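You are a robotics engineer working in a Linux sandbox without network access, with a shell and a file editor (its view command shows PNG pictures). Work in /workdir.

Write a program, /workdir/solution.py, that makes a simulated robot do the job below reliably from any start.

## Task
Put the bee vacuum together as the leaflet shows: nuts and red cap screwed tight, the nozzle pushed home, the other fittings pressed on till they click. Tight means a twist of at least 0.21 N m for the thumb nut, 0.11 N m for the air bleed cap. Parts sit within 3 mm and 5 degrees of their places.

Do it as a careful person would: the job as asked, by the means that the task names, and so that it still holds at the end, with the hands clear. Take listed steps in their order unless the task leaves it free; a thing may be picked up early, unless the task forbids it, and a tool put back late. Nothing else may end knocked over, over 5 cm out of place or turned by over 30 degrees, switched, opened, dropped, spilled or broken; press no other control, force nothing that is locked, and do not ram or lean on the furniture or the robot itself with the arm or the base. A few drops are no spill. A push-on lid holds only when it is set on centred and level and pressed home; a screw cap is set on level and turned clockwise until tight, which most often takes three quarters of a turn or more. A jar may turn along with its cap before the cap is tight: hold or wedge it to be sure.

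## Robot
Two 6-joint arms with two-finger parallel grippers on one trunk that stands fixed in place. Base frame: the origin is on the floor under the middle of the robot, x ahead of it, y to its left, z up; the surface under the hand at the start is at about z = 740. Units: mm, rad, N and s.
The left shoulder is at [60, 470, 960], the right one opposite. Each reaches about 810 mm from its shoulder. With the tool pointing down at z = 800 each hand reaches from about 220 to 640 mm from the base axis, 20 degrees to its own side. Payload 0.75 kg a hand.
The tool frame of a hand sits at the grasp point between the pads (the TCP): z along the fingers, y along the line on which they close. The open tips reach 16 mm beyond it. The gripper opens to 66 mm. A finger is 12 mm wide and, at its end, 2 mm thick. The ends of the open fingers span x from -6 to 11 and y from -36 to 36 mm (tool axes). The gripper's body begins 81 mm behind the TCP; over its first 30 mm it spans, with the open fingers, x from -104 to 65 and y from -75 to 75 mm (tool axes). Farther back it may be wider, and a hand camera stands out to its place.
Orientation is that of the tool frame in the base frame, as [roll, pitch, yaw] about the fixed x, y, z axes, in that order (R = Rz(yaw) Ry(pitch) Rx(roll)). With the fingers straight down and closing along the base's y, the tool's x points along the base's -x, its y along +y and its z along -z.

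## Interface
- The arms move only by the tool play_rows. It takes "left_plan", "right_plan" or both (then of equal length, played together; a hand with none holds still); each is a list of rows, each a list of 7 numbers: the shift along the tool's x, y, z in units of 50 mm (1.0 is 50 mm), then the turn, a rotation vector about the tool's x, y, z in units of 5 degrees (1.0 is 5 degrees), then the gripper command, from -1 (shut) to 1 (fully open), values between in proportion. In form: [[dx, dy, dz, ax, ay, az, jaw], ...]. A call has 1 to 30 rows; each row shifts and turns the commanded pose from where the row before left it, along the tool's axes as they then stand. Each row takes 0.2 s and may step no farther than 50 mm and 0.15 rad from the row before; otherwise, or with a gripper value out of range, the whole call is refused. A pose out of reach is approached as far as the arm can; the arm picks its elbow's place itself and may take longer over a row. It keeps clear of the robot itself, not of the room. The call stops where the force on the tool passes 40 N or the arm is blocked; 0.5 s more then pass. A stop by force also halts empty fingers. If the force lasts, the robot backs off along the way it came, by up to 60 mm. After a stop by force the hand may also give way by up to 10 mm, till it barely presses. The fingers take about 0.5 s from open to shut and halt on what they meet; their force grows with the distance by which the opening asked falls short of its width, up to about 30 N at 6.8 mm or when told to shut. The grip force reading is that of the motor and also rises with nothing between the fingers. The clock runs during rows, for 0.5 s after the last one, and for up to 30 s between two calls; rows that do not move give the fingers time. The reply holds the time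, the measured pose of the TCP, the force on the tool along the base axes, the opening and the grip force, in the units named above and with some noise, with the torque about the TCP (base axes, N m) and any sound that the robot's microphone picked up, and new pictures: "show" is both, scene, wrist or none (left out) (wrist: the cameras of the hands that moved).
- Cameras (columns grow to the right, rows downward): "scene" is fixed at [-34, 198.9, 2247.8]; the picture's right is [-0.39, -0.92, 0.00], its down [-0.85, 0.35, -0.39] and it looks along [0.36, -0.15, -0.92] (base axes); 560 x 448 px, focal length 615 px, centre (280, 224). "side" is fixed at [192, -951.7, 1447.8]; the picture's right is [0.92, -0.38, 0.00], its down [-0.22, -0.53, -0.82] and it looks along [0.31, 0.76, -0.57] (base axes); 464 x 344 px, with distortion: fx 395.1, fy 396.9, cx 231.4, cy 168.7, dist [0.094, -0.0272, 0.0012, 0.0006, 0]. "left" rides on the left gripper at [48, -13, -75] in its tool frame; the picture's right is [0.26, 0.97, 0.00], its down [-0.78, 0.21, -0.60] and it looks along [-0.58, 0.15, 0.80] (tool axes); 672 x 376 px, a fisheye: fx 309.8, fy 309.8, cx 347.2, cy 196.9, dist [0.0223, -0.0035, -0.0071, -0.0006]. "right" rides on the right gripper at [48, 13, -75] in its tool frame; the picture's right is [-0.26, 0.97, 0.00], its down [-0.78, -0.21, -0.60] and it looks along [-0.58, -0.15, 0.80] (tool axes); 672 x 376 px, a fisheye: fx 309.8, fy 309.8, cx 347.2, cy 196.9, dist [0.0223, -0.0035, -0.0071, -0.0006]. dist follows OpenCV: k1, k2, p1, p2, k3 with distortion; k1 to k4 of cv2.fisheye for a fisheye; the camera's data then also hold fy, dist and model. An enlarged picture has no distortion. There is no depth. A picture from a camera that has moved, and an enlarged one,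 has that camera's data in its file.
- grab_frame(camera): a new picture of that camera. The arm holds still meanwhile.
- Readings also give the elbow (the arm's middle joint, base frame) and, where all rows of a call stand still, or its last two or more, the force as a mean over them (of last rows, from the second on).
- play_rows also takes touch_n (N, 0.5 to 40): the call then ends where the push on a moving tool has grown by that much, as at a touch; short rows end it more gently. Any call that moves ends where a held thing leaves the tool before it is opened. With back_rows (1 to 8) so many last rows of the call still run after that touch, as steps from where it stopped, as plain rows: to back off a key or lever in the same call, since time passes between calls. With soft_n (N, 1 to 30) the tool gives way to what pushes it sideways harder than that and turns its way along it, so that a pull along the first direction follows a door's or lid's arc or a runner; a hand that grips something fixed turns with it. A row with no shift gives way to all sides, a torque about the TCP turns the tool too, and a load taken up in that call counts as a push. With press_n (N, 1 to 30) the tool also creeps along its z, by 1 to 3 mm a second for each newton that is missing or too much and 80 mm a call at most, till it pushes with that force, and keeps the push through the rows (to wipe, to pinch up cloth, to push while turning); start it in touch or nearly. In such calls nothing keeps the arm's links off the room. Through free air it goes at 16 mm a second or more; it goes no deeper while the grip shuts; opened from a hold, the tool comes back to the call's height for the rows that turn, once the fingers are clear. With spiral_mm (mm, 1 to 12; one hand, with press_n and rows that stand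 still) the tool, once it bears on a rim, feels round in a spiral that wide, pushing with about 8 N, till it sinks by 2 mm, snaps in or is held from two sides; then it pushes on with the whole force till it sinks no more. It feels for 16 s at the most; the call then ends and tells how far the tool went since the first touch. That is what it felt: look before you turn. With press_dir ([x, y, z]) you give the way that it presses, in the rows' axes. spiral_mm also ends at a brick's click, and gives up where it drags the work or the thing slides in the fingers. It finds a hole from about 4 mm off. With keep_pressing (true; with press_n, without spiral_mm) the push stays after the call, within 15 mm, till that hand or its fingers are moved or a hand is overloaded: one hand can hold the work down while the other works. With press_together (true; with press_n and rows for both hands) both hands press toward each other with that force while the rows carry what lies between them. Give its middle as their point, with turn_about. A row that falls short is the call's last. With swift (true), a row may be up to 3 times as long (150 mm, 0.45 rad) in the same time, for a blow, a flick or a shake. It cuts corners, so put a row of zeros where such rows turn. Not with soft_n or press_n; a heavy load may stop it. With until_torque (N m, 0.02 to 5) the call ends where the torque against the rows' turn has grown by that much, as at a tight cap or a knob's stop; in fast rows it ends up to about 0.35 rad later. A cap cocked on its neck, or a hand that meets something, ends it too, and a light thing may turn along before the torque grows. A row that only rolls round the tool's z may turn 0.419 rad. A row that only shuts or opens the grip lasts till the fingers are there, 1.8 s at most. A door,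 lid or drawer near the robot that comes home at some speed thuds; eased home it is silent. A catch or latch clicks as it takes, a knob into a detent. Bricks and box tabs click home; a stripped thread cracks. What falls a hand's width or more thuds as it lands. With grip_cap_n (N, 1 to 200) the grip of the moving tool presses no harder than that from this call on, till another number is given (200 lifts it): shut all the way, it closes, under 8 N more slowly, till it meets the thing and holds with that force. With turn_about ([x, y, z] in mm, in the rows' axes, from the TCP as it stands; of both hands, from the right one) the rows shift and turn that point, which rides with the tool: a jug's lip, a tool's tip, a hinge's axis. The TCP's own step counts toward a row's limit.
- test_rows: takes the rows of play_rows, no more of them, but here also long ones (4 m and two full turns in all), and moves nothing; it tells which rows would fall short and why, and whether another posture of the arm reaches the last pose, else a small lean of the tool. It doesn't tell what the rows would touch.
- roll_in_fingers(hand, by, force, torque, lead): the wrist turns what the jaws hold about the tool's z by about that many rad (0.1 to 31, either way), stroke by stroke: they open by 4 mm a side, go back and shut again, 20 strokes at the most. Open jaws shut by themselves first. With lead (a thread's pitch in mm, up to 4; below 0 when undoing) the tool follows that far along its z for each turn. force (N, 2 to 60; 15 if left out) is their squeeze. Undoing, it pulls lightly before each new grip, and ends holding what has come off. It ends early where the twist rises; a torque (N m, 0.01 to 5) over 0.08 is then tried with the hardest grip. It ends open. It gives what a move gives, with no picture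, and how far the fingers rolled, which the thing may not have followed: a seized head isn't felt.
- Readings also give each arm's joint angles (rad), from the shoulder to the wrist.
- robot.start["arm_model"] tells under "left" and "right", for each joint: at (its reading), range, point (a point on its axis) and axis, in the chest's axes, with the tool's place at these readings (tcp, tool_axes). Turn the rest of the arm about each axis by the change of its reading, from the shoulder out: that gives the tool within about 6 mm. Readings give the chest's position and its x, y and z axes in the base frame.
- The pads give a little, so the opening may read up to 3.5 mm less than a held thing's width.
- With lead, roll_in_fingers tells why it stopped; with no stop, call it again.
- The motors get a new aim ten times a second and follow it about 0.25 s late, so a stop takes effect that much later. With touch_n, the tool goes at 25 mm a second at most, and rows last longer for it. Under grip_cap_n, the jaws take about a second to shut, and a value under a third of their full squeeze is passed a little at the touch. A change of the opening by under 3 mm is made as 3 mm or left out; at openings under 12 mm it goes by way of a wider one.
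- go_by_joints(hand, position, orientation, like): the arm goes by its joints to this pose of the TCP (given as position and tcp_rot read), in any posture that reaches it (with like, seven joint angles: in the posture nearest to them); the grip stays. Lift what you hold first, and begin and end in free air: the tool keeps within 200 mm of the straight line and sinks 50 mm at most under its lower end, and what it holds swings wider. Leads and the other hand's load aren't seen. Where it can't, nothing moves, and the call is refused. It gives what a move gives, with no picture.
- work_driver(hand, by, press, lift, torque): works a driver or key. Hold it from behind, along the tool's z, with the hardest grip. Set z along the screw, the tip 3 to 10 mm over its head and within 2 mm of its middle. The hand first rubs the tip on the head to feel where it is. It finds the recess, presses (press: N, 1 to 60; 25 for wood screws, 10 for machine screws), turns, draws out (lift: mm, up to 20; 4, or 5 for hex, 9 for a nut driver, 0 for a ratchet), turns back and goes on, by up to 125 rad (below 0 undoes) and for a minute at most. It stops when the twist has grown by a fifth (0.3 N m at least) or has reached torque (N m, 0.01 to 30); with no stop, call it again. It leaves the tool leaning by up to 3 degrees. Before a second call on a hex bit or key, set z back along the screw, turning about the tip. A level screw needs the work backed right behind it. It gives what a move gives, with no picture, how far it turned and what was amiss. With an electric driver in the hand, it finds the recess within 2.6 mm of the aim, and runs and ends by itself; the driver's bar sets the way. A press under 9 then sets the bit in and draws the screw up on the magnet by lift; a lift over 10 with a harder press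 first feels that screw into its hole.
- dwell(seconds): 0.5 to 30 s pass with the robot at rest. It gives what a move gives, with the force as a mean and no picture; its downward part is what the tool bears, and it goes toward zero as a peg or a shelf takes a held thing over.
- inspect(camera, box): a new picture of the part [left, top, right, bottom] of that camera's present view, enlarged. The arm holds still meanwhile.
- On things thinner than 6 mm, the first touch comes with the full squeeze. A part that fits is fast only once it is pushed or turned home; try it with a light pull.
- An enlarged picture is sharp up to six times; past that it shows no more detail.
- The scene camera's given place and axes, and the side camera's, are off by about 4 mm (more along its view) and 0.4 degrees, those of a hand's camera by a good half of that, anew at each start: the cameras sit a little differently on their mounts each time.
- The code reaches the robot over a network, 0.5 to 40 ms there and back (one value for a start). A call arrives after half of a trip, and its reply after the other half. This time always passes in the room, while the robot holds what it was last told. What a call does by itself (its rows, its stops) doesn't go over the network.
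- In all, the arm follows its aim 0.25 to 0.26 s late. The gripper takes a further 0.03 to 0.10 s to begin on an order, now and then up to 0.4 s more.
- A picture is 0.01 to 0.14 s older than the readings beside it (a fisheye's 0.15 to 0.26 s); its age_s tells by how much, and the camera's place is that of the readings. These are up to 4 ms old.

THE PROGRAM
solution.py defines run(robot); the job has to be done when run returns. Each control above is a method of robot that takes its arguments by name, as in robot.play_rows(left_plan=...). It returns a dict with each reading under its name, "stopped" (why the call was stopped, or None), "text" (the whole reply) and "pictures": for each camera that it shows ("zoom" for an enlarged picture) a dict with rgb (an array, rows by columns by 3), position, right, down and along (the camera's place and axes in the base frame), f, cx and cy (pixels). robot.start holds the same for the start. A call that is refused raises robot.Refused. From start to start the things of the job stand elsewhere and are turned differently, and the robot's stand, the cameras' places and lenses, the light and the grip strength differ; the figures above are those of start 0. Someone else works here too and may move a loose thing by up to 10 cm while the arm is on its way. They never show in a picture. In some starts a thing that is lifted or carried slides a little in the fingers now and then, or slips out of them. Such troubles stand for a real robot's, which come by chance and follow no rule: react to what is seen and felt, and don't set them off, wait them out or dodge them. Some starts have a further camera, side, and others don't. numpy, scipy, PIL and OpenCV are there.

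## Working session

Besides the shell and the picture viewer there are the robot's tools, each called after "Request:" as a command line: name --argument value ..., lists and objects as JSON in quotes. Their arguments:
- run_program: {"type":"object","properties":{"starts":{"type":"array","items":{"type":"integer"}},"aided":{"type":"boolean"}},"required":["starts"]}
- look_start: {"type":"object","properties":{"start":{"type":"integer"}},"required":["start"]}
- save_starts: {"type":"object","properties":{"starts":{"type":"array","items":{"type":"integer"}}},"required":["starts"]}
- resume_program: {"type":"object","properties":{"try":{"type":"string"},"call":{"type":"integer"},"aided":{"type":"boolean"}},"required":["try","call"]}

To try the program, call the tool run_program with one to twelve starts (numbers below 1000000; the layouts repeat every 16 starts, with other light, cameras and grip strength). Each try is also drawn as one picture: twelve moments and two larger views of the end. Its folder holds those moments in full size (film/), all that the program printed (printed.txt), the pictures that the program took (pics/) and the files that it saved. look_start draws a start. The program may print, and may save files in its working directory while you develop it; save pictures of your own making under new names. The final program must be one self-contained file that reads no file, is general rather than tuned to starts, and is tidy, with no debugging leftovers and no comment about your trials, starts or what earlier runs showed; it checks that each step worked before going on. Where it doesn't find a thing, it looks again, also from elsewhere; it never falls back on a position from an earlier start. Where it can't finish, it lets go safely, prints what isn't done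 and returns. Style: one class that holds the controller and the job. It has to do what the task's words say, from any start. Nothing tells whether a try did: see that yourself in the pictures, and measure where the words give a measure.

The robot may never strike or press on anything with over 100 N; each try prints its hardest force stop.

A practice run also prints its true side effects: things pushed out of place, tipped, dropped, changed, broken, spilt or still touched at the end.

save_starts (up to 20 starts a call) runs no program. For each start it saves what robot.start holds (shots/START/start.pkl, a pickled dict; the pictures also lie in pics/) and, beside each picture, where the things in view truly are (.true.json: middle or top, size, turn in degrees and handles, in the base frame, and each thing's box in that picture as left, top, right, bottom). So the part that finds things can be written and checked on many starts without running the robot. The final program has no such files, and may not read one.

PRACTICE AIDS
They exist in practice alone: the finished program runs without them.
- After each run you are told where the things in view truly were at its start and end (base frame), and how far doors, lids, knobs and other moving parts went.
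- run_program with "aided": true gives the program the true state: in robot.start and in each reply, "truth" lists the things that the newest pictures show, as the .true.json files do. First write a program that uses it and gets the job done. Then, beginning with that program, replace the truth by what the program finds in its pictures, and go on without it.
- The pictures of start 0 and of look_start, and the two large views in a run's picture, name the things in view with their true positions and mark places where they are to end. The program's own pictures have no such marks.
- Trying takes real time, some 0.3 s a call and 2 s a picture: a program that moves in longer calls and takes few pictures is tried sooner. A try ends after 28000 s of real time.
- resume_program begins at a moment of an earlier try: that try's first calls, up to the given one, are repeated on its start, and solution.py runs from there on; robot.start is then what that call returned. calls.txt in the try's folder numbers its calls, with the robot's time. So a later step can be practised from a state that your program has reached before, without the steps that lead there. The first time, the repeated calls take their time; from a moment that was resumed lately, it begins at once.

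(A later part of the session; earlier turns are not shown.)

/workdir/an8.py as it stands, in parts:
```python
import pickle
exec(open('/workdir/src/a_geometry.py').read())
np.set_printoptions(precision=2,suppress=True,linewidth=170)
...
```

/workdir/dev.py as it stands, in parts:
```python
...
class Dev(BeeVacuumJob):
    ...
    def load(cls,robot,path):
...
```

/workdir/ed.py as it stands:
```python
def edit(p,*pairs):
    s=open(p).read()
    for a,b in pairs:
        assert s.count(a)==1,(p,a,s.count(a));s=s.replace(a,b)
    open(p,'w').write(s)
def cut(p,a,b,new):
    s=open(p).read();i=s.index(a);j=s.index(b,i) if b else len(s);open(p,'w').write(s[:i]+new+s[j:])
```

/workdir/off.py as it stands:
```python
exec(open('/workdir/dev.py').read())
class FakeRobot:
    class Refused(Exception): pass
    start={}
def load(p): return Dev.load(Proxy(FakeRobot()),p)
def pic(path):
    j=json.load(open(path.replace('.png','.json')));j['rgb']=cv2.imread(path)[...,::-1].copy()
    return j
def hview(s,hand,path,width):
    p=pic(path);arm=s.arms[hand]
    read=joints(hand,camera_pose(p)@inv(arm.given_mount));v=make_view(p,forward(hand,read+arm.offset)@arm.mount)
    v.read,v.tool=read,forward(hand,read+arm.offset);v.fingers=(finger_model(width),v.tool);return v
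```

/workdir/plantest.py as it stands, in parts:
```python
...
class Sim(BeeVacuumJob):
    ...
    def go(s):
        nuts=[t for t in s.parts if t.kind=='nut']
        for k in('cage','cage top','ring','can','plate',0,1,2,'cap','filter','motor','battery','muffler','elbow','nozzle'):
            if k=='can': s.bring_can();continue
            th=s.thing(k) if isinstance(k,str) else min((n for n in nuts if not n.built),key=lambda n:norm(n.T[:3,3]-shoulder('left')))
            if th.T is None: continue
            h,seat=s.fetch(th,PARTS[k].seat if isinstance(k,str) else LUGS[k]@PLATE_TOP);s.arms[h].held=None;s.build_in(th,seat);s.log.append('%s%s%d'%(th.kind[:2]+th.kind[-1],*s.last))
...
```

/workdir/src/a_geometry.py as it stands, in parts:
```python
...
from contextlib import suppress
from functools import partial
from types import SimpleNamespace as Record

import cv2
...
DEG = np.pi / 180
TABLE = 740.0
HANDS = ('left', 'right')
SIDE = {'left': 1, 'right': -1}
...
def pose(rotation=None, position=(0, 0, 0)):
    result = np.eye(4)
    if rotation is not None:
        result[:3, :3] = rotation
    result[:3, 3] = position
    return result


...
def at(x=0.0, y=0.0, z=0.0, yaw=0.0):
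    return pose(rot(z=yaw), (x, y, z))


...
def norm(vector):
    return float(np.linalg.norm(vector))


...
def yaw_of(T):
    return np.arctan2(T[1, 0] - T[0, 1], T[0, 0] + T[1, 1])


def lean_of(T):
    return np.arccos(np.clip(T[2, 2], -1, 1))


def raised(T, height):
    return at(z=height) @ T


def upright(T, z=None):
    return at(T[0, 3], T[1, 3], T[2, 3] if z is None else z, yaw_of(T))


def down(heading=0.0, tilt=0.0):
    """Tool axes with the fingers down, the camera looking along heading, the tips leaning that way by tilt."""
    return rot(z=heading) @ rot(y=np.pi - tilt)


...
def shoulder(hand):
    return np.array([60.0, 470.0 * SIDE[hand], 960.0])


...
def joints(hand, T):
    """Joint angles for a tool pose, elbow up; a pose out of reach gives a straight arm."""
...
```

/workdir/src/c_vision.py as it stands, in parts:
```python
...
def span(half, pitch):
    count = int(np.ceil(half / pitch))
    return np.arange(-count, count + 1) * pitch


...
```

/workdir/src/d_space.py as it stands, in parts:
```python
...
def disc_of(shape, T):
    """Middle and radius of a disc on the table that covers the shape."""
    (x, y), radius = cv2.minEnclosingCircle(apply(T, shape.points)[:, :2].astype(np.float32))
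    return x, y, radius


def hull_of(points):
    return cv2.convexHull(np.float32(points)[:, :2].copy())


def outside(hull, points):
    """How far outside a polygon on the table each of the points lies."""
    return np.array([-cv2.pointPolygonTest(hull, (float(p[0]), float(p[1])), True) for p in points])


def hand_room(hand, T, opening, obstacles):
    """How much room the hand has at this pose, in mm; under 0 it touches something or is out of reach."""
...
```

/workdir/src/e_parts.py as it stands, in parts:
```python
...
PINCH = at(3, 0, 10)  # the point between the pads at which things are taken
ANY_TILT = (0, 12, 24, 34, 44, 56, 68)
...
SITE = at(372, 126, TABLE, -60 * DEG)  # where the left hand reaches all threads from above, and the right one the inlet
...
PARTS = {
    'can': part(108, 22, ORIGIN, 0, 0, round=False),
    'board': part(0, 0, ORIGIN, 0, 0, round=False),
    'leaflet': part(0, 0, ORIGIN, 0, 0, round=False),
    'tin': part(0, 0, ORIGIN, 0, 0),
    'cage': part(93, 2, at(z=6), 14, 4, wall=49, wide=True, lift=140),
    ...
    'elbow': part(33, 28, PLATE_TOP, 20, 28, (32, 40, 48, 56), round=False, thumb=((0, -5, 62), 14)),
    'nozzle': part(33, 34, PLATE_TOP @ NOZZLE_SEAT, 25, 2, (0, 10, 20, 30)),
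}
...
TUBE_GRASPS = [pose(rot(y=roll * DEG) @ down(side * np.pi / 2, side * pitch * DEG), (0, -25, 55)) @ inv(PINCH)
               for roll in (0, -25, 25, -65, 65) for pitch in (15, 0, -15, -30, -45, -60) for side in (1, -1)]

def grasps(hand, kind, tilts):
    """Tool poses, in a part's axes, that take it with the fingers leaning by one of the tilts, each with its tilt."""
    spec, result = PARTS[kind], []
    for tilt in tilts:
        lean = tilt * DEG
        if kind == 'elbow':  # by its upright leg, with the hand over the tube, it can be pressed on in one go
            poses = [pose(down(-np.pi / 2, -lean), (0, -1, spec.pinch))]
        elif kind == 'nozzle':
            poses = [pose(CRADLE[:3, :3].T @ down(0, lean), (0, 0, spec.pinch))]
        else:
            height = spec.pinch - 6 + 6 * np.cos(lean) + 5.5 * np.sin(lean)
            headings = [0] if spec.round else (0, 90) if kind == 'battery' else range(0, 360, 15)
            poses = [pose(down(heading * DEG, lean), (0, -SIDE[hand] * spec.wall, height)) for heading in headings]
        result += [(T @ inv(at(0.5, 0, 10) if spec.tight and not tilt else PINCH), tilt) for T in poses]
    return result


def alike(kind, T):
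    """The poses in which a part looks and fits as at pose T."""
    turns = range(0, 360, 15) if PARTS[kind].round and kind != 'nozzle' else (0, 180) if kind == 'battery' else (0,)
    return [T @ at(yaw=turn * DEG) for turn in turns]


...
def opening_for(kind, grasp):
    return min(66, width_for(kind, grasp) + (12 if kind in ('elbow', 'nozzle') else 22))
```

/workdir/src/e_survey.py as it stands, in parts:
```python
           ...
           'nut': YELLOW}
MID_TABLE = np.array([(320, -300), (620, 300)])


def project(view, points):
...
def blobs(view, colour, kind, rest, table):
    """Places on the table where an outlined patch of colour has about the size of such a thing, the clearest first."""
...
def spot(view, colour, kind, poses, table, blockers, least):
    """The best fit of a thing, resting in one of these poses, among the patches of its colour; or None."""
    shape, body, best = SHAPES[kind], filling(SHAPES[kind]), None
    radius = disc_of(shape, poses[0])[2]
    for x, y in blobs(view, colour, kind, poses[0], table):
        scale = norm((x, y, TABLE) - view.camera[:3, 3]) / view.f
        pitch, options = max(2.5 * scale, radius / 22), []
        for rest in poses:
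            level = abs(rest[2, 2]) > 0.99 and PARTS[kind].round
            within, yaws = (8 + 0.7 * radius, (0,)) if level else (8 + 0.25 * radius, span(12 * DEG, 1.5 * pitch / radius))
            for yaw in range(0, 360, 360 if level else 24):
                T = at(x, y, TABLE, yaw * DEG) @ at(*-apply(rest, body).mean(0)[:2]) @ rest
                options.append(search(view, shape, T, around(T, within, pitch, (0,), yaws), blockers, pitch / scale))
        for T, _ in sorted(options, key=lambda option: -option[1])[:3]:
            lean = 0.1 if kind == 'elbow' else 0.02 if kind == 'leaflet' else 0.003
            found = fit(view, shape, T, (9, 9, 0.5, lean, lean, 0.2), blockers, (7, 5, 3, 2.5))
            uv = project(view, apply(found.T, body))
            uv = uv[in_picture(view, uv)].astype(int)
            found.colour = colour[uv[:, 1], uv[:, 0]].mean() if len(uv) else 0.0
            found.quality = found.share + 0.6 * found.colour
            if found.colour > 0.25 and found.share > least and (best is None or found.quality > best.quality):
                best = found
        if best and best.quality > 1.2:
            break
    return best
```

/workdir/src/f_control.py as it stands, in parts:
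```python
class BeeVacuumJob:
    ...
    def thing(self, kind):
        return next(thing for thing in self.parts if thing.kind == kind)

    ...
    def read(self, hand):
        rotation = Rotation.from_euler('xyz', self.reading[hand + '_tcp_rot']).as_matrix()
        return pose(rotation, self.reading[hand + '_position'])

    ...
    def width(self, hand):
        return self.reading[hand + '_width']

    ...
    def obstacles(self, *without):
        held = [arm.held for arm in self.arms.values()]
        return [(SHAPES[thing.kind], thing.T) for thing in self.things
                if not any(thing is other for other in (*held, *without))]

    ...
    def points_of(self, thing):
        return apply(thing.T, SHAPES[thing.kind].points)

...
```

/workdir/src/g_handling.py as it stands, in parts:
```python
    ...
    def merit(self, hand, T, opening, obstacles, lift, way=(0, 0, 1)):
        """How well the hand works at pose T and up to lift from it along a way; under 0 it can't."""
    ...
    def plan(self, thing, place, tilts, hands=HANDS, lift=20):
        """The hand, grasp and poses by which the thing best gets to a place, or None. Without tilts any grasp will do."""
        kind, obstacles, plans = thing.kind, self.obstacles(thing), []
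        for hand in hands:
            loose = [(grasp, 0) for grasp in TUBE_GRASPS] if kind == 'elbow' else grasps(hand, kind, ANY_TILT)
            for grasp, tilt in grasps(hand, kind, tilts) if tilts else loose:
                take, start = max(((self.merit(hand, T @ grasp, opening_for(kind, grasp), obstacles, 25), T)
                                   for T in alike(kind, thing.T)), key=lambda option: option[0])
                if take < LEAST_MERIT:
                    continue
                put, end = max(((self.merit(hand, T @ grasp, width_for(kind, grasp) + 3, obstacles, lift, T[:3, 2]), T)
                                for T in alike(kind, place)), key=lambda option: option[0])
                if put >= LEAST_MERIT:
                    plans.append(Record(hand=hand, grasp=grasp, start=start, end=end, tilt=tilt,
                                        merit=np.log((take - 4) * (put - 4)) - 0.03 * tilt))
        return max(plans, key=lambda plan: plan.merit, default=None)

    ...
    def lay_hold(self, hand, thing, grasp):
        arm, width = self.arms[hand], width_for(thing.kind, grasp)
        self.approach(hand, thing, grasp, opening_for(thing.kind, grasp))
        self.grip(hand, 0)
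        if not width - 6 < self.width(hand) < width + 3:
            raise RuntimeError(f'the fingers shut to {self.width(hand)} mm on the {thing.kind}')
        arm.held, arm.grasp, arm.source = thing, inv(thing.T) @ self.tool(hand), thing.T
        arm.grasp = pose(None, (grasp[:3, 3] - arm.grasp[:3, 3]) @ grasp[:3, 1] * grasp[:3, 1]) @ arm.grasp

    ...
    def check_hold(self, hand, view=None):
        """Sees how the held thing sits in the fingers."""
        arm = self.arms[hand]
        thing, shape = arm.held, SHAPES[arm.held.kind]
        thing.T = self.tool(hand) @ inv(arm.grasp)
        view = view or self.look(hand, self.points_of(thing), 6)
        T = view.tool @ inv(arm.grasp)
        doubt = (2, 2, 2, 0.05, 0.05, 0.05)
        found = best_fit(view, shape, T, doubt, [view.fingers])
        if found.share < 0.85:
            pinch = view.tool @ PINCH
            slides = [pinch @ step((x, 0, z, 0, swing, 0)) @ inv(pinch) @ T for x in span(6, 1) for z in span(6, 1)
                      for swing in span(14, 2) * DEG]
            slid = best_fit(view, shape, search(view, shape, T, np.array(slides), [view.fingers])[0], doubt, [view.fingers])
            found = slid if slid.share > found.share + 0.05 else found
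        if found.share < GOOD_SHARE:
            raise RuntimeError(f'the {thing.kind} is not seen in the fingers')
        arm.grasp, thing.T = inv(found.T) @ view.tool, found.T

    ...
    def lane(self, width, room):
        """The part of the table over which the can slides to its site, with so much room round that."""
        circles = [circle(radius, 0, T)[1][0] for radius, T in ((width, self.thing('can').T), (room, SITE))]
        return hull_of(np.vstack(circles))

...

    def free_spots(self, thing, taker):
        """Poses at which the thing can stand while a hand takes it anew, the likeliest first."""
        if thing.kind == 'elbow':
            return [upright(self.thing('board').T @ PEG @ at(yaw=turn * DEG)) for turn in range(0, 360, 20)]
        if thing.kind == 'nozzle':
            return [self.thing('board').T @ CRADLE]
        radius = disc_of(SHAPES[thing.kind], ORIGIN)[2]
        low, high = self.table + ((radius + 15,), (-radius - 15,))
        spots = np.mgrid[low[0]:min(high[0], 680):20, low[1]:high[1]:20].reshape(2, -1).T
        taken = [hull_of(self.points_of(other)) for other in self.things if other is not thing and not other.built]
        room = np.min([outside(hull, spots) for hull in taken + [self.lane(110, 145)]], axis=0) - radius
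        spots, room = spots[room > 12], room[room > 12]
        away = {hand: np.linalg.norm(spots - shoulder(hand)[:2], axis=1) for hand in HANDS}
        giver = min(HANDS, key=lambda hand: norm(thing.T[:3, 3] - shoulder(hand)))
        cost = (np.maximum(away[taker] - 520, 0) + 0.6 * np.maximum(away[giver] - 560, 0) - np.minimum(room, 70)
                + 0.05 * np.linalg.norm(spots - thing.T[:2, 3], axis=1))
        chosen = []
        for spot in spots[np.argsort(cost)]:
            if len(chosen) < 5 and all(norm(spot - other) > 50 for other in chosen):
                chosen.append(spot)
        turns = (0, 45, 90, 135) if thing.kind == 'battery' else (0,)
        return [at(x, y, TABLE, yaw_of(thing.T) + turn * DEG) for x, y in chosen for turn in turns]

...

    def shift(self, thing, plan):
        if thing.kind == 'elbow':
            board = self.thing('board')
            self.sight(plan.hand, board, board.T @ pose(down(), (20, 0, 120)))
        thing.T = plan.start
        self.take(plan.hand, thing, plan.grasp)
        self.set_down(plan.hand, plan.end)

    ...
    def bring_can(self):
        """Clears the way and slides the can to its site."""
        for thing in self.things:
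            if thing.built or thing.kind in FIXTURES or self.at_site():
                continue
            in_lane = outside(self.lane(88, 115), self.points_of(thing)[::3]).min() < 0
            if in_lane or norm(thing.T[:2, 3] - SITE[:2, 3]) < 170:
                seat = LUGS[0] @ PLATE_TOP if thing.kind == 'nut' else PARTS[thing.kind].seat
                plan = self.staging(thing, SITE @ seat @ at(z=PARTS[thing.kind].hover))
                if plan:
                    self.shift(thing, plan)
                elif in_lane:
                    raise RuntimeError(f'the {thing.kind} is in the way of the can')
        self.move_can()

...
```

View /tmp/a.jpg

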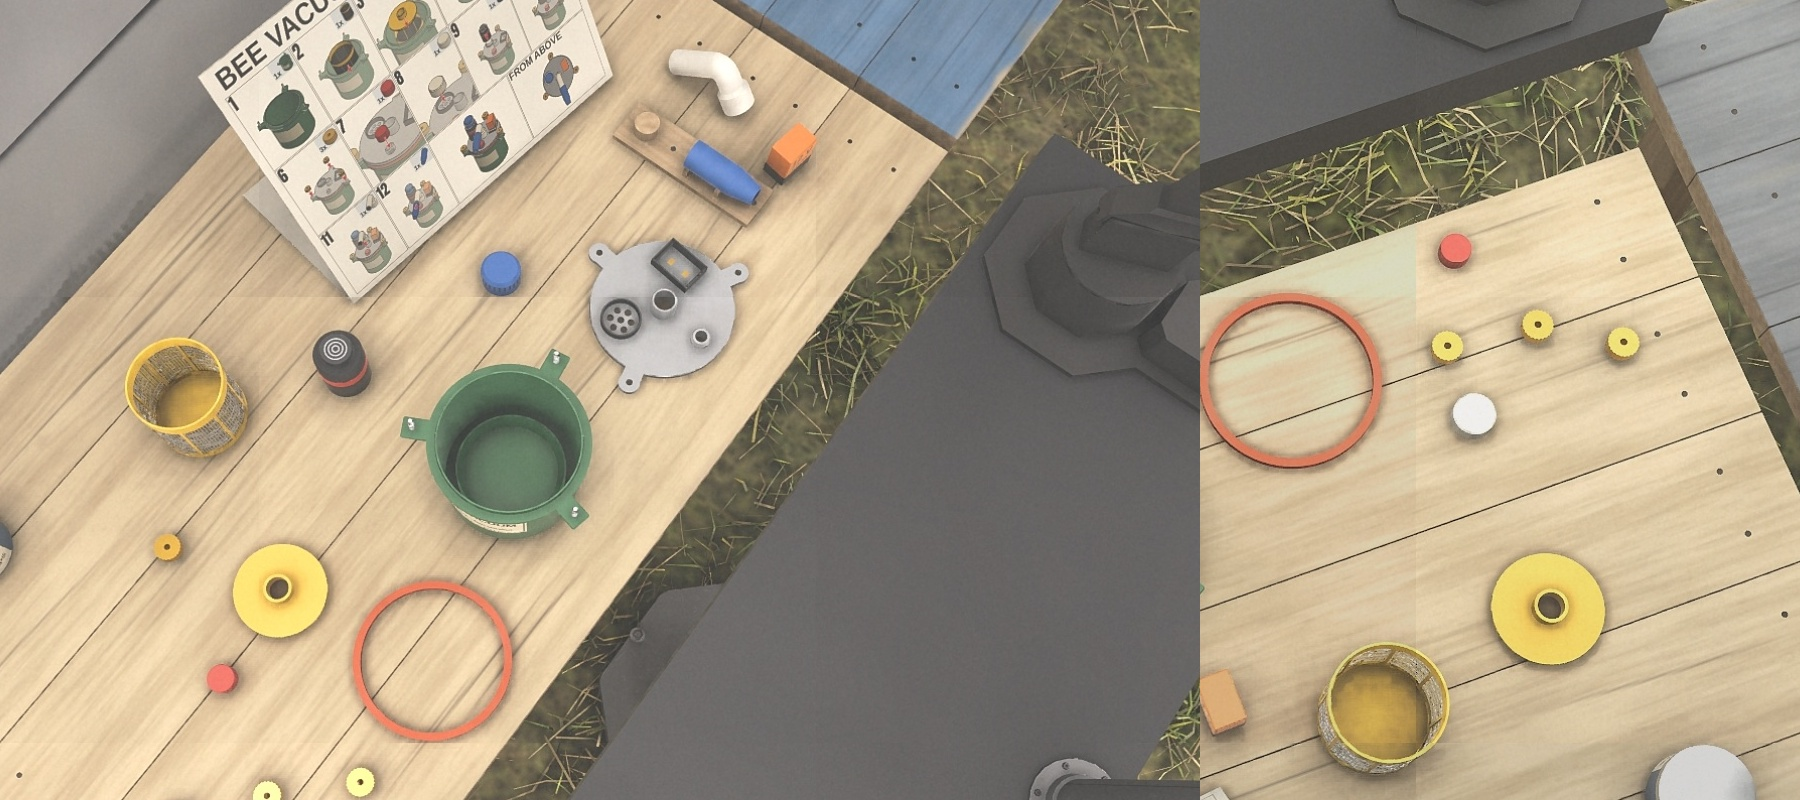

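```bash
cd /workdir; cat > svdbg.py <<'E'
src=open('/workdir/svtest.py').read();pre,post=src.split("FILES=");exec(pre)
_fit=fit;_spot=spot;CUR=[None]
def spot(view,colour,kind,poses,*a):
    CUR[0]=(kind,[]);r=_spot(view,colour,kind,poses,*a)
    if kind in('elbow','nut','leaflet'):
        print(kind,'->',r and r.T[:2,3].round(),[(*f.T[:2,3].round().astype(int).tolist(),round(float(f.share),2),f.count,round(float(f.colour),2)) for f in CUR[0][1]][:15])
    return r
def fit(*a,**k):
    r=_fit(*a,**k);CUR[0][1].append(r);return r
exec("FILES="+post)
E
python svdbg.py 0 11; sed -n 1,183p src/c_vision.py | sed -n 95,183p
```

```text
leaflet -> [ 709. -218.] [(707, -223, 0.85, 129, 0.82), (709, -218, 0.95, 143, 0.82), (870, -204, 0.68, 109, 0.81)]
elbow -> [864. -11.] [(863, -12, 0.7, 102, 0.73), (864, -11, 0.75, 112, 0.81), (871, -82, 0.72, 107, 0.8)]
nut -> [438. 479.] [(438, 479, 0.96, 131, 0.99)]
nut -> [395. 412.] [(395, 412, 0.98, 133, 0.99)]
nut -> [385. 326.] [(385, 326, 0.97, 132, 0.99)]
16 0 8s [[257.0, -673.0], [955.0, 575.0]] [] ['elbow at [868. -47.] true [656.0, -545.0, 761.0]']
leaflet -> [ 862. -180.] [(678, -218, 0.95, 143, 0.76), (862, -180, 0.91, 77, 0.85), (678, -218, 0.95, 143, 0.76)]
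elbow -> [ 811. -521.] [(963, -252, 0.53, 91, 0.84), (964, -274, 0.52, 92, 0.76), (966, -289, 0.49, 85, 0.72), (952, -198, 0.52, 84, 0.5), (953, -188, 0.68, 118, 0.79), (926, -174, 0.64, 120, 0.88), (854, -437, 0.65, 112, 0.68), (852, -379, 0.7, 111, 0.39), (845, -403, 0.52, 98, 0.56), (929, -398, 0.62, 105, 0.91), (881, -346, 0.57, 97, 0.73), (882, -352, 0.61, 105, 0.77), (834, -465, 0.74, 122, 0.57), (877, -533, 0.52, 107, 0.68), (811, -521, 0.64, 105, 0.96)]
nut -> [683. 333.] [(683, 333, 0.98, 133, 0.98)]
nut -> [364. 398.] [(364, 398, 0.97, 131, 0.7)]
nut -> [ 894. -336.] [(894, -336, 0.62, 84, 0.78), (431, 466, 0.92, 125, 0.24), (895, -336, 0.62, 85, 0.77), (894, -336, 0.62, 85, 0.77), (894, -336, 0.63, 86, 0.78), (894, -336, 0.62, 84, 0.78), (936, -399, 0.58, 79, 0.26), (894, -336, 0.6, 82, 0.78)]
27 11 17s [[271.0, -578.0], [969.0, 665.0]] [] ['elbow at [ 842. -541.] true [534.0, -479.0, 761.0]', 'nut at [ 894. -336.] true [673.0, 333.0, 748.0]']
def ridge_maps(view, blur):
    """Edge strength of the half-size picture for eight directions, spread over so many of its pixels."""
    if blur not in view.ridges:
        if blur:
            maps = [cv2.GaussianBlur(cv2.dilate(m, np.ones((blur, blur))), (0, 0), 0.5 + blur / 2) for m in ridge_maps(view, 0)]
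        else:
            small = cv2.resize(view.image, None, fx=0.5, fy=0.5, interpolation=cv2.INTER_AREA)
            gx, gy = cv2.Sobel(small, -1, 1, 0) / 4, cv2.Sobel(small, -1, 0, 1) / 4
            xx, xy, yy = (gx * gx).sum(2), (gx * gy).sum(2), (gy * gy).sum(2)
            strength = np.sqrt(xx + yy) + 1e-6
            maps = [np.minimum(strength / 0.35, 1) * ((xx * c * c + 2 * xy * c * s + yy * s * s) / strength ** 2) ** 4
                    for c, s in zip(np.cos(np.arange(8) * np.pi / 8), np.sin(np.arange(8) * np.pi / 8))]
        view.ridges[blur] = np.array(maps, np.float32)
    return view.ridges[blur]


def shifts(xs, ys, zs=(0,), yaws=(0,)):
    """All combinations of these shifts and turns about z, as poses."""
    x, y, z, yaw = np.array(np.meshgrid(xs, ys, zs, yaws), float).reshape(4, -1)
    result = np.tile(np.eye(4), (len(x), 1, 1))
    result[:, :3, 3] = np.c_[x, y, z]
    result[:, 0, 0] = result[:, 1, 1] = np.cos(yaw)
    result[:, 1, 0], result[:, 0, 1] = np.sin(yaw), -np.sin(yaw)
    return result


def span(half, pitch):
    count = int(np.ceil(half / pitch))
    return np.arange(-count, count + 1) * pitch


def search(view, shape, T, candidates, blockers=(), blur=3):
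    """The one among candidate poses near T whose edges agree best with the picture, and its score."""
    points, _, normals = visible_edges(view, shape, T, blockers)
    if len(points) < 8:
        return T, 0.0
    every, maps = 1 + len(points) // 250, ridge_maps(view, int(np.clip(blur / 1.5, 1, 9)) | 1)
    points, normals = points[::every], normals[::every]
    direction = np.round(np.arctan2(normals[:, 1], normals[:, 0]) / (np.pi / 8)).astype(int) % 8
    scores = []
    for first in range(0, len(candidates), 1000):
        seen = inv(view.camera) @ candidates[first:first + 1000]
        uv = pixels(view, points @ seen[:, :3, :3].transpose(0, 2, 1) + seen[:, None, :3, 3])
        inside = in_picture(view, uv)
        uv = np.where(inside[..., None], uv / 2, 0).astype(int)
        scores.append(np.where(inside, maps[direction, uv[..., 1], uv[..., 0]], 0.12).mean(1))
    scores = np.concatenate(scores)
    return candidates[scores.argmax()], float(scores.max())


def around(T, within, pitch, heights=(0,), yaws=(0,)):
    """Poses on a level grid about pose T, raised by each of the heights and turned by each of the yaws."""
    return pose(None, T[:3, 3]) @ shifts(span(within, pitch), span(within, pitch), heights, yaws) @ pose(T[:3, :3])


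def fit(view, shape, T, doubt, blockers=(), reaches=(12, 8, 5, 3, 2.5), prior=None):
    """Draws a shape's pose onto the picture's edges. doubt: how far, along the base's axes, it may be from the prior."""
    prior = T if prior is None else prior
    axes = np.kron(np.eye(2), prior[:3, :3]) / np.array(doubt, float)[:, None]
    firmness = axes.T @ axes
    for reach in reaches:
        points, uv, normals = visible_edges(view, shape, T, blockers)
        if len(points) < 8:
            return Record(T=T, share=0.0, count=0, information=np.zeros((6, 6)))
        rough = shape.rough * view.f / norm(apply(T, points.mean(0)) - view.camera[:3, 3])
        distance, weight = nearest_edges(view, uv, normals, reach + 1.5 * rough)
        wanted = (uv * normals).sum(1) + distance
        for round_ in range(4):
            seen = inv(view.camera) @ T
            local = apply(seen, points)
            miss = wanted - (pixels(view, local) * normals).sum(1)
            pull = view.f / local[:, 2:] * np.c_[normals, -(normals * local[:, :2]).sum(1) / local[:, 2]] @ seen[:3, :3]
            jacobian = np.c_[pull, np.cross(points, pull)]
            trust = weight / (1 + (miss / max(0.6 + 2 * rough, 0.6 * reach / (1 + round_))) ** 2) / 4
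            information = jacobian.T @ (jacobian * trust[:, None])
            T = T @ step(np.linalg.solve(information + firmness, jacobian.T @ (trust * miss) + firmness @ gap(T, prior)))
    agree = (abs(miss) < 1.3 + 1.3 * rough) & (weight > 0)
    return Record(T=T, share=float(agree.mean()), count=int(agree.sum()), information=information)


def best_fit(view, shape, T, doubt, blockers=()):
    """Fits from several distances, since edges that lie close together are easily mistaken for one another."""
    ray, best = apply(T, (shape.low + shape.high) / 2) - view.camera[:3, 3], None
    for nearer, reach in ((0, 6), (0, 14), (0.015, 10), (-0.015, 10), (0.035, 10), (-0.035, 10)):
        found = fit(view, shape, pose(None, -nearer * ray) @ T, doubt, blockers, (reach, reach, 5, 3, 2.5), T)
        best = found if best is None or found.share > best.share + 0.02 else best
        if best.share > 0.88:
            break
    return best
```

```bash
cd /workdir; python - <<'E'
exec(open('ed.py').read())
edit('src/e_survey.py',
("""            found.colour = colour[uv[:, 1], uv[:, 0]].mean() if len(uv) else 0.0
            found.quality = found.share + 0.6 * found.colour
            if found.colour > 0.25 and found.share > least and (best is None or found.quality > best.quality):
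                best = found
        if best and best.quality > 1.2:""",
"""            found.colour = colour[uv[:, 1], uv[:, 0]].sum() / len(body)
            found.quality = found.share + 0.4 * found.colour
            if found.colour > 0.2 and found.share > least and (best is None or found.quality > best.quality):
                best = found
        if best and best.quality > 1.15:"""),
("""    for x, y in blobs(view, colour, kind, poses[0], table):
""","""    for x, y in blobs(view, colour, kind, poses[0], table):
        if kind not in FIXTURES and min(norm((x, y) - shoulder(hand)[:2]) for hand in HANDS) > FARTHEST:
            continue
"""),
("MID_TABLE = np.array([(320, -300), (620, 300)])\n","MID_TABLE = np.array([(320, -300), (620, 300)])\nFARTHEST = 850  # from a shoulder\n"))
s=open('svdbg.py').read().replace("    if kind in('elbow','nut','leaflet'):\n        print(kind,'->',r and r.T[:2,3].round(),[(*f.T[:2,3].round().astype(int).tolist(),round(float(f.share),2),f.count,round(float(f.colour),2)) for f in CUR[0][1]][:15])","    print(kind[:3]+kind[-1],r and '%d/%d'%(100*r.share,100*r.colour),end=' ')")
open('svdbg.py','w').write(s)
E
(python svdbg.py 0 1 2 3 5 6 > /tmp/p1.txt 2>&1 &); python svdbg.py 7 8 9 10 11 13; sleep 10; cat /tmp/p1.txt
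```

```text
leat 95/81 cann 95/93 plae 93/85 ring 97/99 tinn 77/88 cagp 95/99 cage 90/52 noze 89/99 elbw 97/100 motr 91/67 mufr 82/97 baty 84/93 filr 80/99 capp 100/99 nutt 99/99 nutt 86/99 nutt 97/99 23 7 11s [[203.0, -739.0], [897.0, 507.0]] [] []
leat 93/79 cann 93/88 plae 94/82 ring 98/98 tinn 74/89 cagp 98/99 cage 90/40 noze 95/98 elbw 97/99 motr 91/71 mufr 89/98 baty 90/95 filr 71/99 capp 99/99 nutt 91/99 nutt 89/99 nutt 88/99 24 8 10s [[251.0, -784.0], [957.0, 463.0]] [] []
leat 100/83 cann 80/92 plae 91/82 ring 96/98 tinn 77/64 cagp 95/99 cage 67/47 noze 94/97 elbw 90/95 motr 95/84 mufr 93/96 baty 82/94 filr 75/91 capp 100/99 nutt 90/98 nutt 100/78 nutt 96/99 25 9 10s [[217.0, -474.0], [907.0, 759.0]] [] []
leat 100/77 cann 83/88 plae 84/88 ring 96/98 tinn 68/80 cagp 98/99 cage 92/49 noze 92/98 elbw 92/98 motr 91/72 mufr 83/96 baty 93/82 filr 84/97 capp 100/99 nutt 99/100 nutt 83/99 nutt 88/99 26 10 11s [[213.0, -669.0], [903.0, 601.0]] [] []
leat 94/76 cann 94/91 plae 95/85 ring 94/99 tinn 78/84 cagp 97/99 cage 85/42 noze 89/98 elbw 97/97 motr 91/63 mufr 88/98 baty 97/91 filr 75/98 capp 98/99 nutt 97/98 nutt 97/69 nutt 91/24 27 11 8s [[271.0, -578.0], [969.0, 665.0]] [] []
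leat 94/87 cann 89/91 plae 90/81 ring 94/97 tinn 76/87 cagp 93/99 cage 87/44 noze 87/99 elbw 97/100 motr 92/61 mufr 78/98 baty 92/96 filr 78/100 capp 97/99 nutt 100/99 nutt 88/99 nutt 94/99 29 13 11s [[205.0, -695.0], [900.0, 555.0]] [] []
leat 94/82 cann 94/93 plae 94/81 ring 98/98 tinn 80/87 cagp 98/99 cage 85/52 noze 98/99 elbw 98/100 motr 95/78 mufr 96/99 baty 98/67 filr 74/97 capp 99/99 nutt 96/98 nutt 97/99 nutt 97/98 16 0 11s [[257.0, -673.0], [955.0, 575.0]] [] []
leat 100/39 cann 90/82 plae 94/54 ring 95/97 tinn None cagp 99/97 cage 72/59 noze 93/93 elbw 92/55 motr 94/42 mufr 90/92 baty 96/80 filr 81/46 capp 93/100 nutt 98/95 nutt 97/95 nutt 94/97 17 1 44s [[267.0, -771.0], [955.0, 461.0]] ['tin'] []
leat 92/74 cann 86/88 plae 96/79 ring 96/97 tinn None cagp 98/98 cage 91/58 noze 97/96 elbw 98/98 motr 88/70 mufr 86/97 baty 97/88 filr 75/93 capp 100/97 nutt 94/99 nutt 83/98 nutt 93/99 18 2 10s [[265.0, -529.0], [954.0, 704.0]] ['tin'] []
```

```bash
cd /workdir; cat /tmp/p1.txt | tail -3 | cut -c 200-; cat > /tmp/t.py <<'E'
import sys
src=open('/workdir/plantest.py').read().split("for n in [int(a)")[0];exec(src)
for n in (6,10,12,13,3,5):
    s=Sim(n);nz=s.thing('nozzle');ob=s.obstacles(nz)
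    print(n,nz.T[:3,3].round())
    for g,t in grasps('right','nozzle',(0,10,20,30,40)):
        T=nz.T@g;P=SITE@PARTS['nozzle'].seat
        print('  ',t,'take %.1f'%s.merit('right',T,46,ob,25),joints('right',T).round(2),'put %.1f'%s.merit('right',P@g,37,[],47,P[:3,2]),joints('right',P@g).round(2)) if n in(6,10) else print('  ',t,'%.1f'%s.merit('right',T,46,ob,25),end='')
E
python /tmp/t.py; grep -n "range" start0/*.txt start0/*.json 2>/dev/null | head -3; python - <<'E'
import pickle
d=pickle.load(open('/workdir/shots/0/start.pkl','rb'))
for j in d['arm_model']['right']['joints'] if isinstance(d['arm_model']['right'],dict) and 'joints' in d['arm_model']['right'] else [d['arm_model']['right']]: print(str(j)[:900])
E
```

```text
267.0, -771.0], [955.0, 461.0]] ['tin'] []
65.0, -529.0], [954.0, 704.0]] ['tin'] []
[239.0, -826.0], [960.0, 413.0]] [] []
6 [ 408. -439.  765.]
   0 take 18.2 [ 0.1   0.33  2.23 -0.    0.59  0.1 ] put -100.0 [ 1.16  1.1   0.2  -0.    1.85  0.64]
   10 take 12.8 [ 0.11  0.27  2.36 -0.06  0.34  0.16] put -100.0 [ 1.2   0.98  0.4  -0.11  1.62  0.66]
   20 take -100.0 [ 0.12  0.23  2.49 -0.58  0.08  0.7 ] put 19.6 [ 1.24  0.77  0.85 -0.24  1.27  0.75]
   30 take -100.0 [ 0.14  0.25  2.61 -2.84  0.25  2.97] put 17.6 [ 1.28  0.66  1.09 -0.41  1.03  0.9 ]
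   40 take -100.0 [ 0.17  0.32  2.71 -2.94  0.59  3.11] put 15.2 [ 1.32  0.59  1.28 -0.65  0.86  1.13]
10 [ 445. -473.  765.]
   0 take 18.8 [-0.01  0.4   2.08  0.    0.65 -0.01] put -100.0 [ 1.16  1.1   0.2  -0.    1.85  0.64]
   10 take 14.3 [-0.01  0.34  2.23  0.    0.4  -0.01] put -100.0 [ 1.2   0.98  0.4  -0.11  1.62  0.66]
   20 take -100.0 [-0.01  0.3   2.37  0.03  0.13 -0.04] put 19.6 [ 1.24  0.77  0.85 -0.24  1.27  0.75]
   30 take -100.0 [-0.01  0.3   2.49  3.11  0.17 -3.12] put 17.6 [ 1.28  0.66  1.09 -0.41  1.03  0.9 ]
   40 take -100.0 [-0.01  0.35  2.59  3.12  0.5  -3.14] put 15.2 [ 1.32  0.59  1.28 -0.65  0.86  1.13]
12 [ 445. -484.  765.]
   0 18.9   10 14.1   20 -100.0   30 -100.0   40 -100.013 [ 440. -496.  765.]
   0 18.8   10 13.7   20 -100.0   30 -100.0   40 -100.03 [ 498. -630.  765.]
   0 17.6   10 15.4   20 10.5   30 7.0   40 -100.05 [ 445. -288.  765.]
   0 17.3   10 13.7   20 9.3   30 6.8   40 -100.0{'at': [0.88034, 0.13404, 0.0, 1.35856, -0.00157, 1.66435, 0.87493], 'range': [[-3.05433, 3.05433], [-1.81514, 1.22173], [0.0, 0.0], [0.03491, 3.10669], [-3.05433, 3.05433], [-1.8326, 2.19911], [-3.05433, 3.05433]], 'point': [[60.0, -470.0, -48.0], [60.0, -470.0, 0.0], [60.0, -470.0, 0.0], [123.1, -393.6, 289.4], [250.1, -239.9, 305.0], [313.6, -163.0, 312.8], [312.7, -164.3, 208.1]], 'axis': [[0.0, 0.0, 1.0], [-0.771, 0.6368, 0.0], [0.0, 0.0, 0.0], [-0.771, 0.6368, 0.0], [0.6349, 0.7687, 0.0781], [-0.7709, 0.6369, -0.0015], [-0.0086, -0.0128, -0.9999]], 'slides': [False, False, False, False, False, False, False], 'tcp': [311.9, -165.6, 113.1], 'tool_axes': [[-1.0, -0.0045, 0.0079], [-0.0046, 0.9999, -0.0128], [-0.0078, -0.0128, -0.9999]]}
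```

```bash
cd /workdir; python - <<'E'
exec(open('ed.py').read())
edit('src/e_parts.py',
("25, 2, (0, 10, 20, 30)),","25, 2, (0, 7, 14, 21)),"),
("""def grasps(hand, kind, tilts):
    \"\"\"Tool poses, in a part's axes, that take it with the fingers leaning by one of the tilts, each with its tilt.\"\"\"
    spec, result = PARTS[kind], []
    for tilt in tilts:
""","""def grasps(hand, kind, tilts):
    \"\"\"Tool poses, in a part's axes, that take it with the fingers leaning by one of the tilts, each with its awkwardness.

    Without tilts: all that are good enough for shifting it.\"\"\"
    spec, result = PARTS[kind], []
    if kind == 'elbow' and not tilts:
        return [(grasp, 0) for grasp in TUBE_GRASPS]
    for tilt, askew in product(tilts or ANY_TILT, (0, -15, 15) if kind == 'battery' and not tilts else (0,)):
"""),
("poses = [pose(down(heading * DEG, lean), (0, -SIDE[hand] * spec.wall, height)) for heading in headings]","poses = [pose(down((heading + askew) * DEG, lean), (0, -SIDE[hand] * spec.wall, height)) for heading in headings]"),
("else PINCH), tilt) for T in poses]","else PINCH), tilt + 6 * abs(askew)) for T in poses]"),
("""    turns = range(0, 360, 15) if PARTS[kind].round and kind != 'nozzle' else (0, 180) if kind == 'battery' else (0,)
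""","""    turns = {'nozzle': (0, -12, 12, -24, 24), 'battery': (0, 180)}.get(kind, range(0, 360, 15 if PARTS[kind].round else 360))
"""))
edit('src/a_geometry.py',("from functools import partial\n","from functools import partial\nfrom itertools import product\n"))
edit('src/g_handling.py',
("""            loose = [(grasp, 0) for grasp in TUBE_GRASPS] if kind == 'elbow' else grasps(hand, kind, ANY_TILT)
            for grasp, tilt in grasps(hand, kind, tilts) if tilts else loose:
""","""            for grasp, awkwardness in grasps(hand, kind, tilts):
"""),
("""end=end, tilt=tilt,
                                        merit=np.log((take - 4) * (put - 4)) - 0.03 * tilt))""","""end=end,
                                        merit=np.log((take - 4) * (put - 4)) - 0.03 * awkwardness))"""),
("if not width - 6 < self.width(hand) < width + 3:","if not width - 6 < self.width(hand) < width + 5:"),
("""                      for swing in span(14, 2) * DEG]
""","""                      for swing in span(14, 2) * DEG]
            slides += [T @ at(yaw=twist) for twist in span(18, 2) * DEG if not PARTS[thing.kind].round]
"""))
cut('src/g_handling.py',"    def free_spots(","    def shift(",'''    def free_spots(self, thing, taker, off_lane):
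        """Poses at which the thing can stand while a hand takes it anew, the likeliest first."""
        if thing.kind == 'elbow':
            return [upright(self.thing('board').T @ PEG @ at(yaw=turn * DEG)) for turn in range(0, 360, 20)]
        if thing.kind == 'nozzle':
            return [self.thing('board').T @ CRADLE]
        radius = disc_of(SHAPES[thing.kind], ORIGIN)[2]
        low, high = self.table + ((radius + 15,), (-radius - 15,))
        spots = np.mgrid[low[0]:min(high[0], 720):15, low[1]:high[1]:15].reshape(2, -1).T
        taken = [hull_of(self.points_of(other)) for other in self.things if other is not thing]
        room = np.min([outside(hull, spots) for hull in taken + [self.lane(110, 145)] * off_lane], axis=0) - radius
        spots, room = spots[room > 12], room[room > 12]
        away = {hand: np.linalg.norm(spots - shoulder(hand)[:2], axis=1) for hand in HANDS}
        giver = min(HANDS, key=lambda hand: norm(thing.T[:3, 3] - shoulder(hand)))
        cost = (np.maximum(away[taker] - 520, 0) + 0.6 * np.maximum(away[giver] - 560, 0) - np.minimum(room, 60)
                + 0.1 * np.linalg.norm(spots - thing.T[:2, 3], axis=1))
        chosen = []
        for spot in spots[np.argsort(cost)]:
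            if len(chosen) < 14 and all(norm(spot - other) > 50 for other in chosen):
                chosen.append(spot)
        turns = (0, 45, 90, 135) if thing.kind == 'battery' else (0,)
        return [at(x, y, TABLE, yaw_of(thing.T) + turn * DEG) for x, y in chosen for turn in turns]

    def staging(self, thing, place, off_lane=False):
        """A plan that brings the thing to a spot from which it can be put in its place."""
        spec, options = PARTS[thing.kind], []
        for taker in HANDS:
            found = []
            for spot in self.free_spots(thing, taker, off_lane):
                thing.T, was = spot @ (LEAN_ON_PEG if thing.kind == 'elbow' else ORIGIN), thing.T
                second = self.plan(thing, place, spec.tilts, [taker], spec.lift)
                thing.T = was
                first = second and self.plan(thing, spot, None, lift=38 if thing.kind == 'elbow' else 20)
                if first:
                    found.append((first.merit + second.merit, first))
                if len(found) >= (3 if spec.round else 8):
                    break
            options += found
        return max(options, key=lambda option: option[0], default=(0, None))[1]

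''')
edit('src/g_handling.py',("plan = self.staging(thing, SITE @ seat @ at(z=PARTS[thing.kind].hover))","plan = self.staging(thing, SITE @ seat @ at(z=PARTS[thing.kind].hover), off_lane=True)"))
E
cat > pt.sh <<'E'
cd /workdir; (timeout 550 python plantest.py 0 1 2 3 4 5 6 7 > /tmp/p1.txt 2>&1 &) ; timeout 550 python plantest.py 8 9 10 11 12 13 14 15 > /tmp/p2.txt 2>&1; while pgrep -f plantest.py >/dev/null; do sleep 1; done; cat /tmp/p1.txt /tmp/p2.txt | sed "s/missing:\['leaflet', 'tin'\] //"
E
bash pt.sh
```

```text
0 19s [L34 cage>366,-158] caeR0 capL24 rigL0 pulll pleR34 nutL0 nutL0 nutL0 capL0 firL0 [R0 motor>298,-61] morL0 FAIL no hand can bring the battery to its place
1 29s [R44 cage>332,-690] caeR0 [L12 cage top>332,-75] capR0 rigR0 [L0 filter>451,388] [L0 nut>506,307] [L0 nut>551,382] pullr pleR34 nutL0 nutL0 nutL0 [L34 cap>551,323] capL0 firL0 [R0 motor>339,-68] morL12 bayR34 [R12 muffler>304,-88] murL12 [R9 elbow>563,-577] elwR47 noeR0
2 12s caeL24 capL12 rigL0 pulll pleR34 nutL0 nutL0 [L12 nut>579,459] nutL0 capL0 firL0 FAIL no hand can bring the motor to its place
3 28s [R44 cage>574,-386] caeR0 [L24 cage top>304,-131] capR0 rigR0 [L0 cap>538,327] [L0 nut>538,252] [L0 nut>358,312] [L0 nut>478,282] pullr pleR34 nutL0 nutL0 nutL0 capL0 firL0 [R0 motor>311,-49] morL0 bayR34 [R24 muffler>321,-38] murL0 [R8 elbow>562,-631] elwR47 noeR0
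4 22s [L34 cage>450,21] caeR12 capL24 rigL24 [L0 nut>323,359] pullr pleR34 nutL0 nutL0 [L12 nut>518,239] nutL0 capL0 firL0 [R12 motor>322,-61] morL12 bayR34 [R0 muffler>287,-66] murL0 [R7 elbow>560,-535] elwR47 noeR0
5 14s caeL0 capL0 rigL0 [L0 nut>272,319] pulll pleR34 nutL0 nutL0 [L12 nut>542,304] nutL0 capL0 firL0 morL24 bayR34 [R0 muffler>190,13] murL0 [R7 elbow>510,-288] elwR47 noeR0
6 23s caeL24 capL24 rigL0 [R0 nut>210,-23] pulll pleR34 nutL0 nutL0 nutL0 capL0 firL0 [R0 motor>224,-55] morL0 [R0 battery>224,35] bayL0 [R0 muffler>249,-14] murL0 [R38 elbow>472,-440] elwR47 noeR0
7 26s [L0 cage>418,15] caeR0 [L12 cage top>448,60] capR24 rigR0 [L0 nut>441,429] pulll pleR34 nutL0 nutL0 nutL0 capL0 firL0 [R12 motor>305,-37] morL0 [R12 battery>260,-6] bayL0 [R0 muffler>255,-11] murL0 [R37 elbow>502,-541] elwR47 noeR0
8 27s [R56 cage>585,-479] caeR0 [L12 cage top>315,-59] capR0 rigR0 [L0 filter>465,360] pullr pleR34 nutL0 nutL0 nutL0 [L12 cap>535,295] capL0 firL0 [R0 motor>292,-82] morL12 bayR34 [R0 muffler>288,-71] murL0 [R22 elbow>556,-587] elwR47 noeR0
9 15s caeL0 capL12 rigL0 pulll [R0 plate>342,-108] pleL24 nutL0 nutL0 nutL0 capL0 firL0 morL24 bayL12 [R0 muffler>254,-1] murL0 FAIL no hand can bring the elbow to its place
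10 19s caeL24 capL24 rigL0 [L12 nut>241,-10] pulll pleR34 nutL0 nutL0 nutL0 capL0 firL12 [R0 motor>254,-12] morL0 [R24 battery>255,-11] bayL0 [R12 muffler>265,-1] murL0 [R7 elbow>509,-474] elwR47 noeR0
11 16s [L56 cage>335,507] caeL0 capL12 rigL0 pulll pleR34 nutL0 nutL0 [L24 nut>554,305] nutL0 capL0 firL0 [L44 motor>552,304] morL0 bayR34 [R12 muffler>308,-60] murL0 [R5 elbow>569,-383] elwR47 noeR0
12 20s [L34 cage>265,-138] caeR0 capL24 rigL0 pulll pleR34 nutL0 nutL0 nutL0 capL0 firL0 [R24 motor>257,-11] morL0 [R12 battery>257,-11] bayL0 [R0 muffler>237,-46] murL0 [R31 elbow>510,-485] elwR47 noeR0
13 19s [L34 cage>269,-195] caeR0 capL24 rigL0 [L0 nut>533,263] pulll pleR34 nutL0 nutL0 nutL0 capL0 firL0 [R12 motor>261,-8] morL0 bayR34 [R0 muffler>242,-12] murL0 [R37 elbow>504,-496] elwR47 noeR0
14 19s [L24 cage>365,-8] caeR0 [L34 cage top>365,-8] capR0 rigR24 [L24 nut>523,209] pullr pleR34 nutL0 nutL0 nutL0 capL0 firL0 [R44 motor>342,-61] morL12 bayR34 [R12 muffler>337,-111] murL24 [R7 elbow>610,-535] elwR47 noeR0
15 25s [L44 cage>315,-203] caeR0 [L0 ring>573,399] [L0 filter>404,410] [L12 nut>278,-60] [L0 nut>293,329] pullr capL12 rigL0 pleR34 nutL0 nutL0 nutL0 capL0 firL0 morL24 bayR34 [R24 muffler>317,-51] murL0 [R37 elbow>560,-535] elwR47 noeR0
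```

```bash
cd /workdir; cat > /tmp/t.py <<'E'
import sys
src=open('/workdir/plantest.py').read().split("for n in [int(a)")[0];exec(src)
for n,k in ((0,'battery'),(2,'motor'),(9,'elbow')):
    s=Sim(n)
    try: s.go()
    except RuntimeError: pass
    th=s.thing(k);ob=s.obstacles(th);print(n,k,th.T[:3,3].round(),yaw_of(th.T)/DEG,lean_of(th.T)/DEG)
    for h in HANDS:
        res=[]
        for g,t in grasps(h,k,None):
            for T in alike(k,th.T):
                P=T@g;o=opening_for(k,g)
                rs=[hand_room(h,Q,o,ob) for Q in(P,raised(P,25),P@at(z=-45))]
                if max(rs)>-100: res.append((round(min(rs),1),t,np.round(rs,1).tolist(),joints(h,P).round(2).tolist()))
        res.sort(key=lambda r:-r[0]);print(h,len(res),*res[:4],sep='\n   ')
E
python /tmp/t.py
```

```text
0 battery [622.  13. 740.] -88.96552571724675 0.022601106914505235
left
   8
   (np.float64(3.8), 146, [6.1, 21.1, 3.8], [-0.81, 1.17, 0.82, 1.1, 0.52, -1.39])
   (-100.0, 134, [-100.0, -100.0, 33.3], [-0.79, 1.26, 0.51, 0.55, 0.75, -0.83])
   (-100.0, 134, [-100.0, -100.0, 27.1], [-0.55, 1.42, 0.2, -0.59, 1.0, 0.93])
   (-100.0, 56, [-100.0, -100.0, 18.4], [-0.87, 1.47, 0.2, 0.91, 0.96, -1.23])
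right
   5
   (-100.0, 134, [-100.0, -100.0, 31.2], [0.81, 1.42, 0.2, -0.47, 0.89, 0.71])
   (-100.0, 146, [-100.0, -100.0, 20.7], [0.55, 1.47, 0.2, 0.86, 0.88, -1.15])
   (-100.0, 146, [-100.0, -100.0, 32.9], [0.83, 1.26, 0.63, -0.95, 0.56, 1.21])
   (-100.0, 158, [-100.0, -100.0, 16.9], [0.52, 1.43, 0.42, 1.31, 0.77, -1.58])
2 motor [657.   2. 740.] -1.9088027714765297 0.02414053828718351
left
   9
   (-100.0, 44, [-100.0, -100.0, 35.1], [-0.63, 1.4, 0.2, -0.18, 0.8, 0.27])
   (-100.0, 44, [-100.0, -100.0, 36.9], [-0.69, 1.4, 0.2, 0.13, 0.79, -0.19])
   (-100.0, 44, [-100.0, -100.0, 14.8], [-0.75, 1.4, 0.2, 0.41, 0.87, -0.61])
   (-100.0, 56, [-100.0, -100.0, 35.9], [-0.55, 1.45, 0.2, -0.7, 0.71, 0.88])
right
   9
   (-100.0, 44, [-100.0, -100.0, 29.7], [0.71, 1.4, 0.2, -0.21, 0.8, 0.31])
   (-100.0, 44, [-100.0, -100.0, 33.7], [0.65, 1.4, 0.2, 0.1, 0.78, -0.14])
   (-100.0, 56, [-100.0, -100.0, 29.8], [0.79, 1.45, 0.2, -0.72, 0.73, 0.92])
   (-100.0, 56, [-100.0, -100.0, 21.3], [0.72, 1.27, 0.58, -0.54, 0.38, 0.64])
9 elbow [ 535. -326.  763.] -150.50109117785394 98.76412971486617
left
   0
right
   0
```

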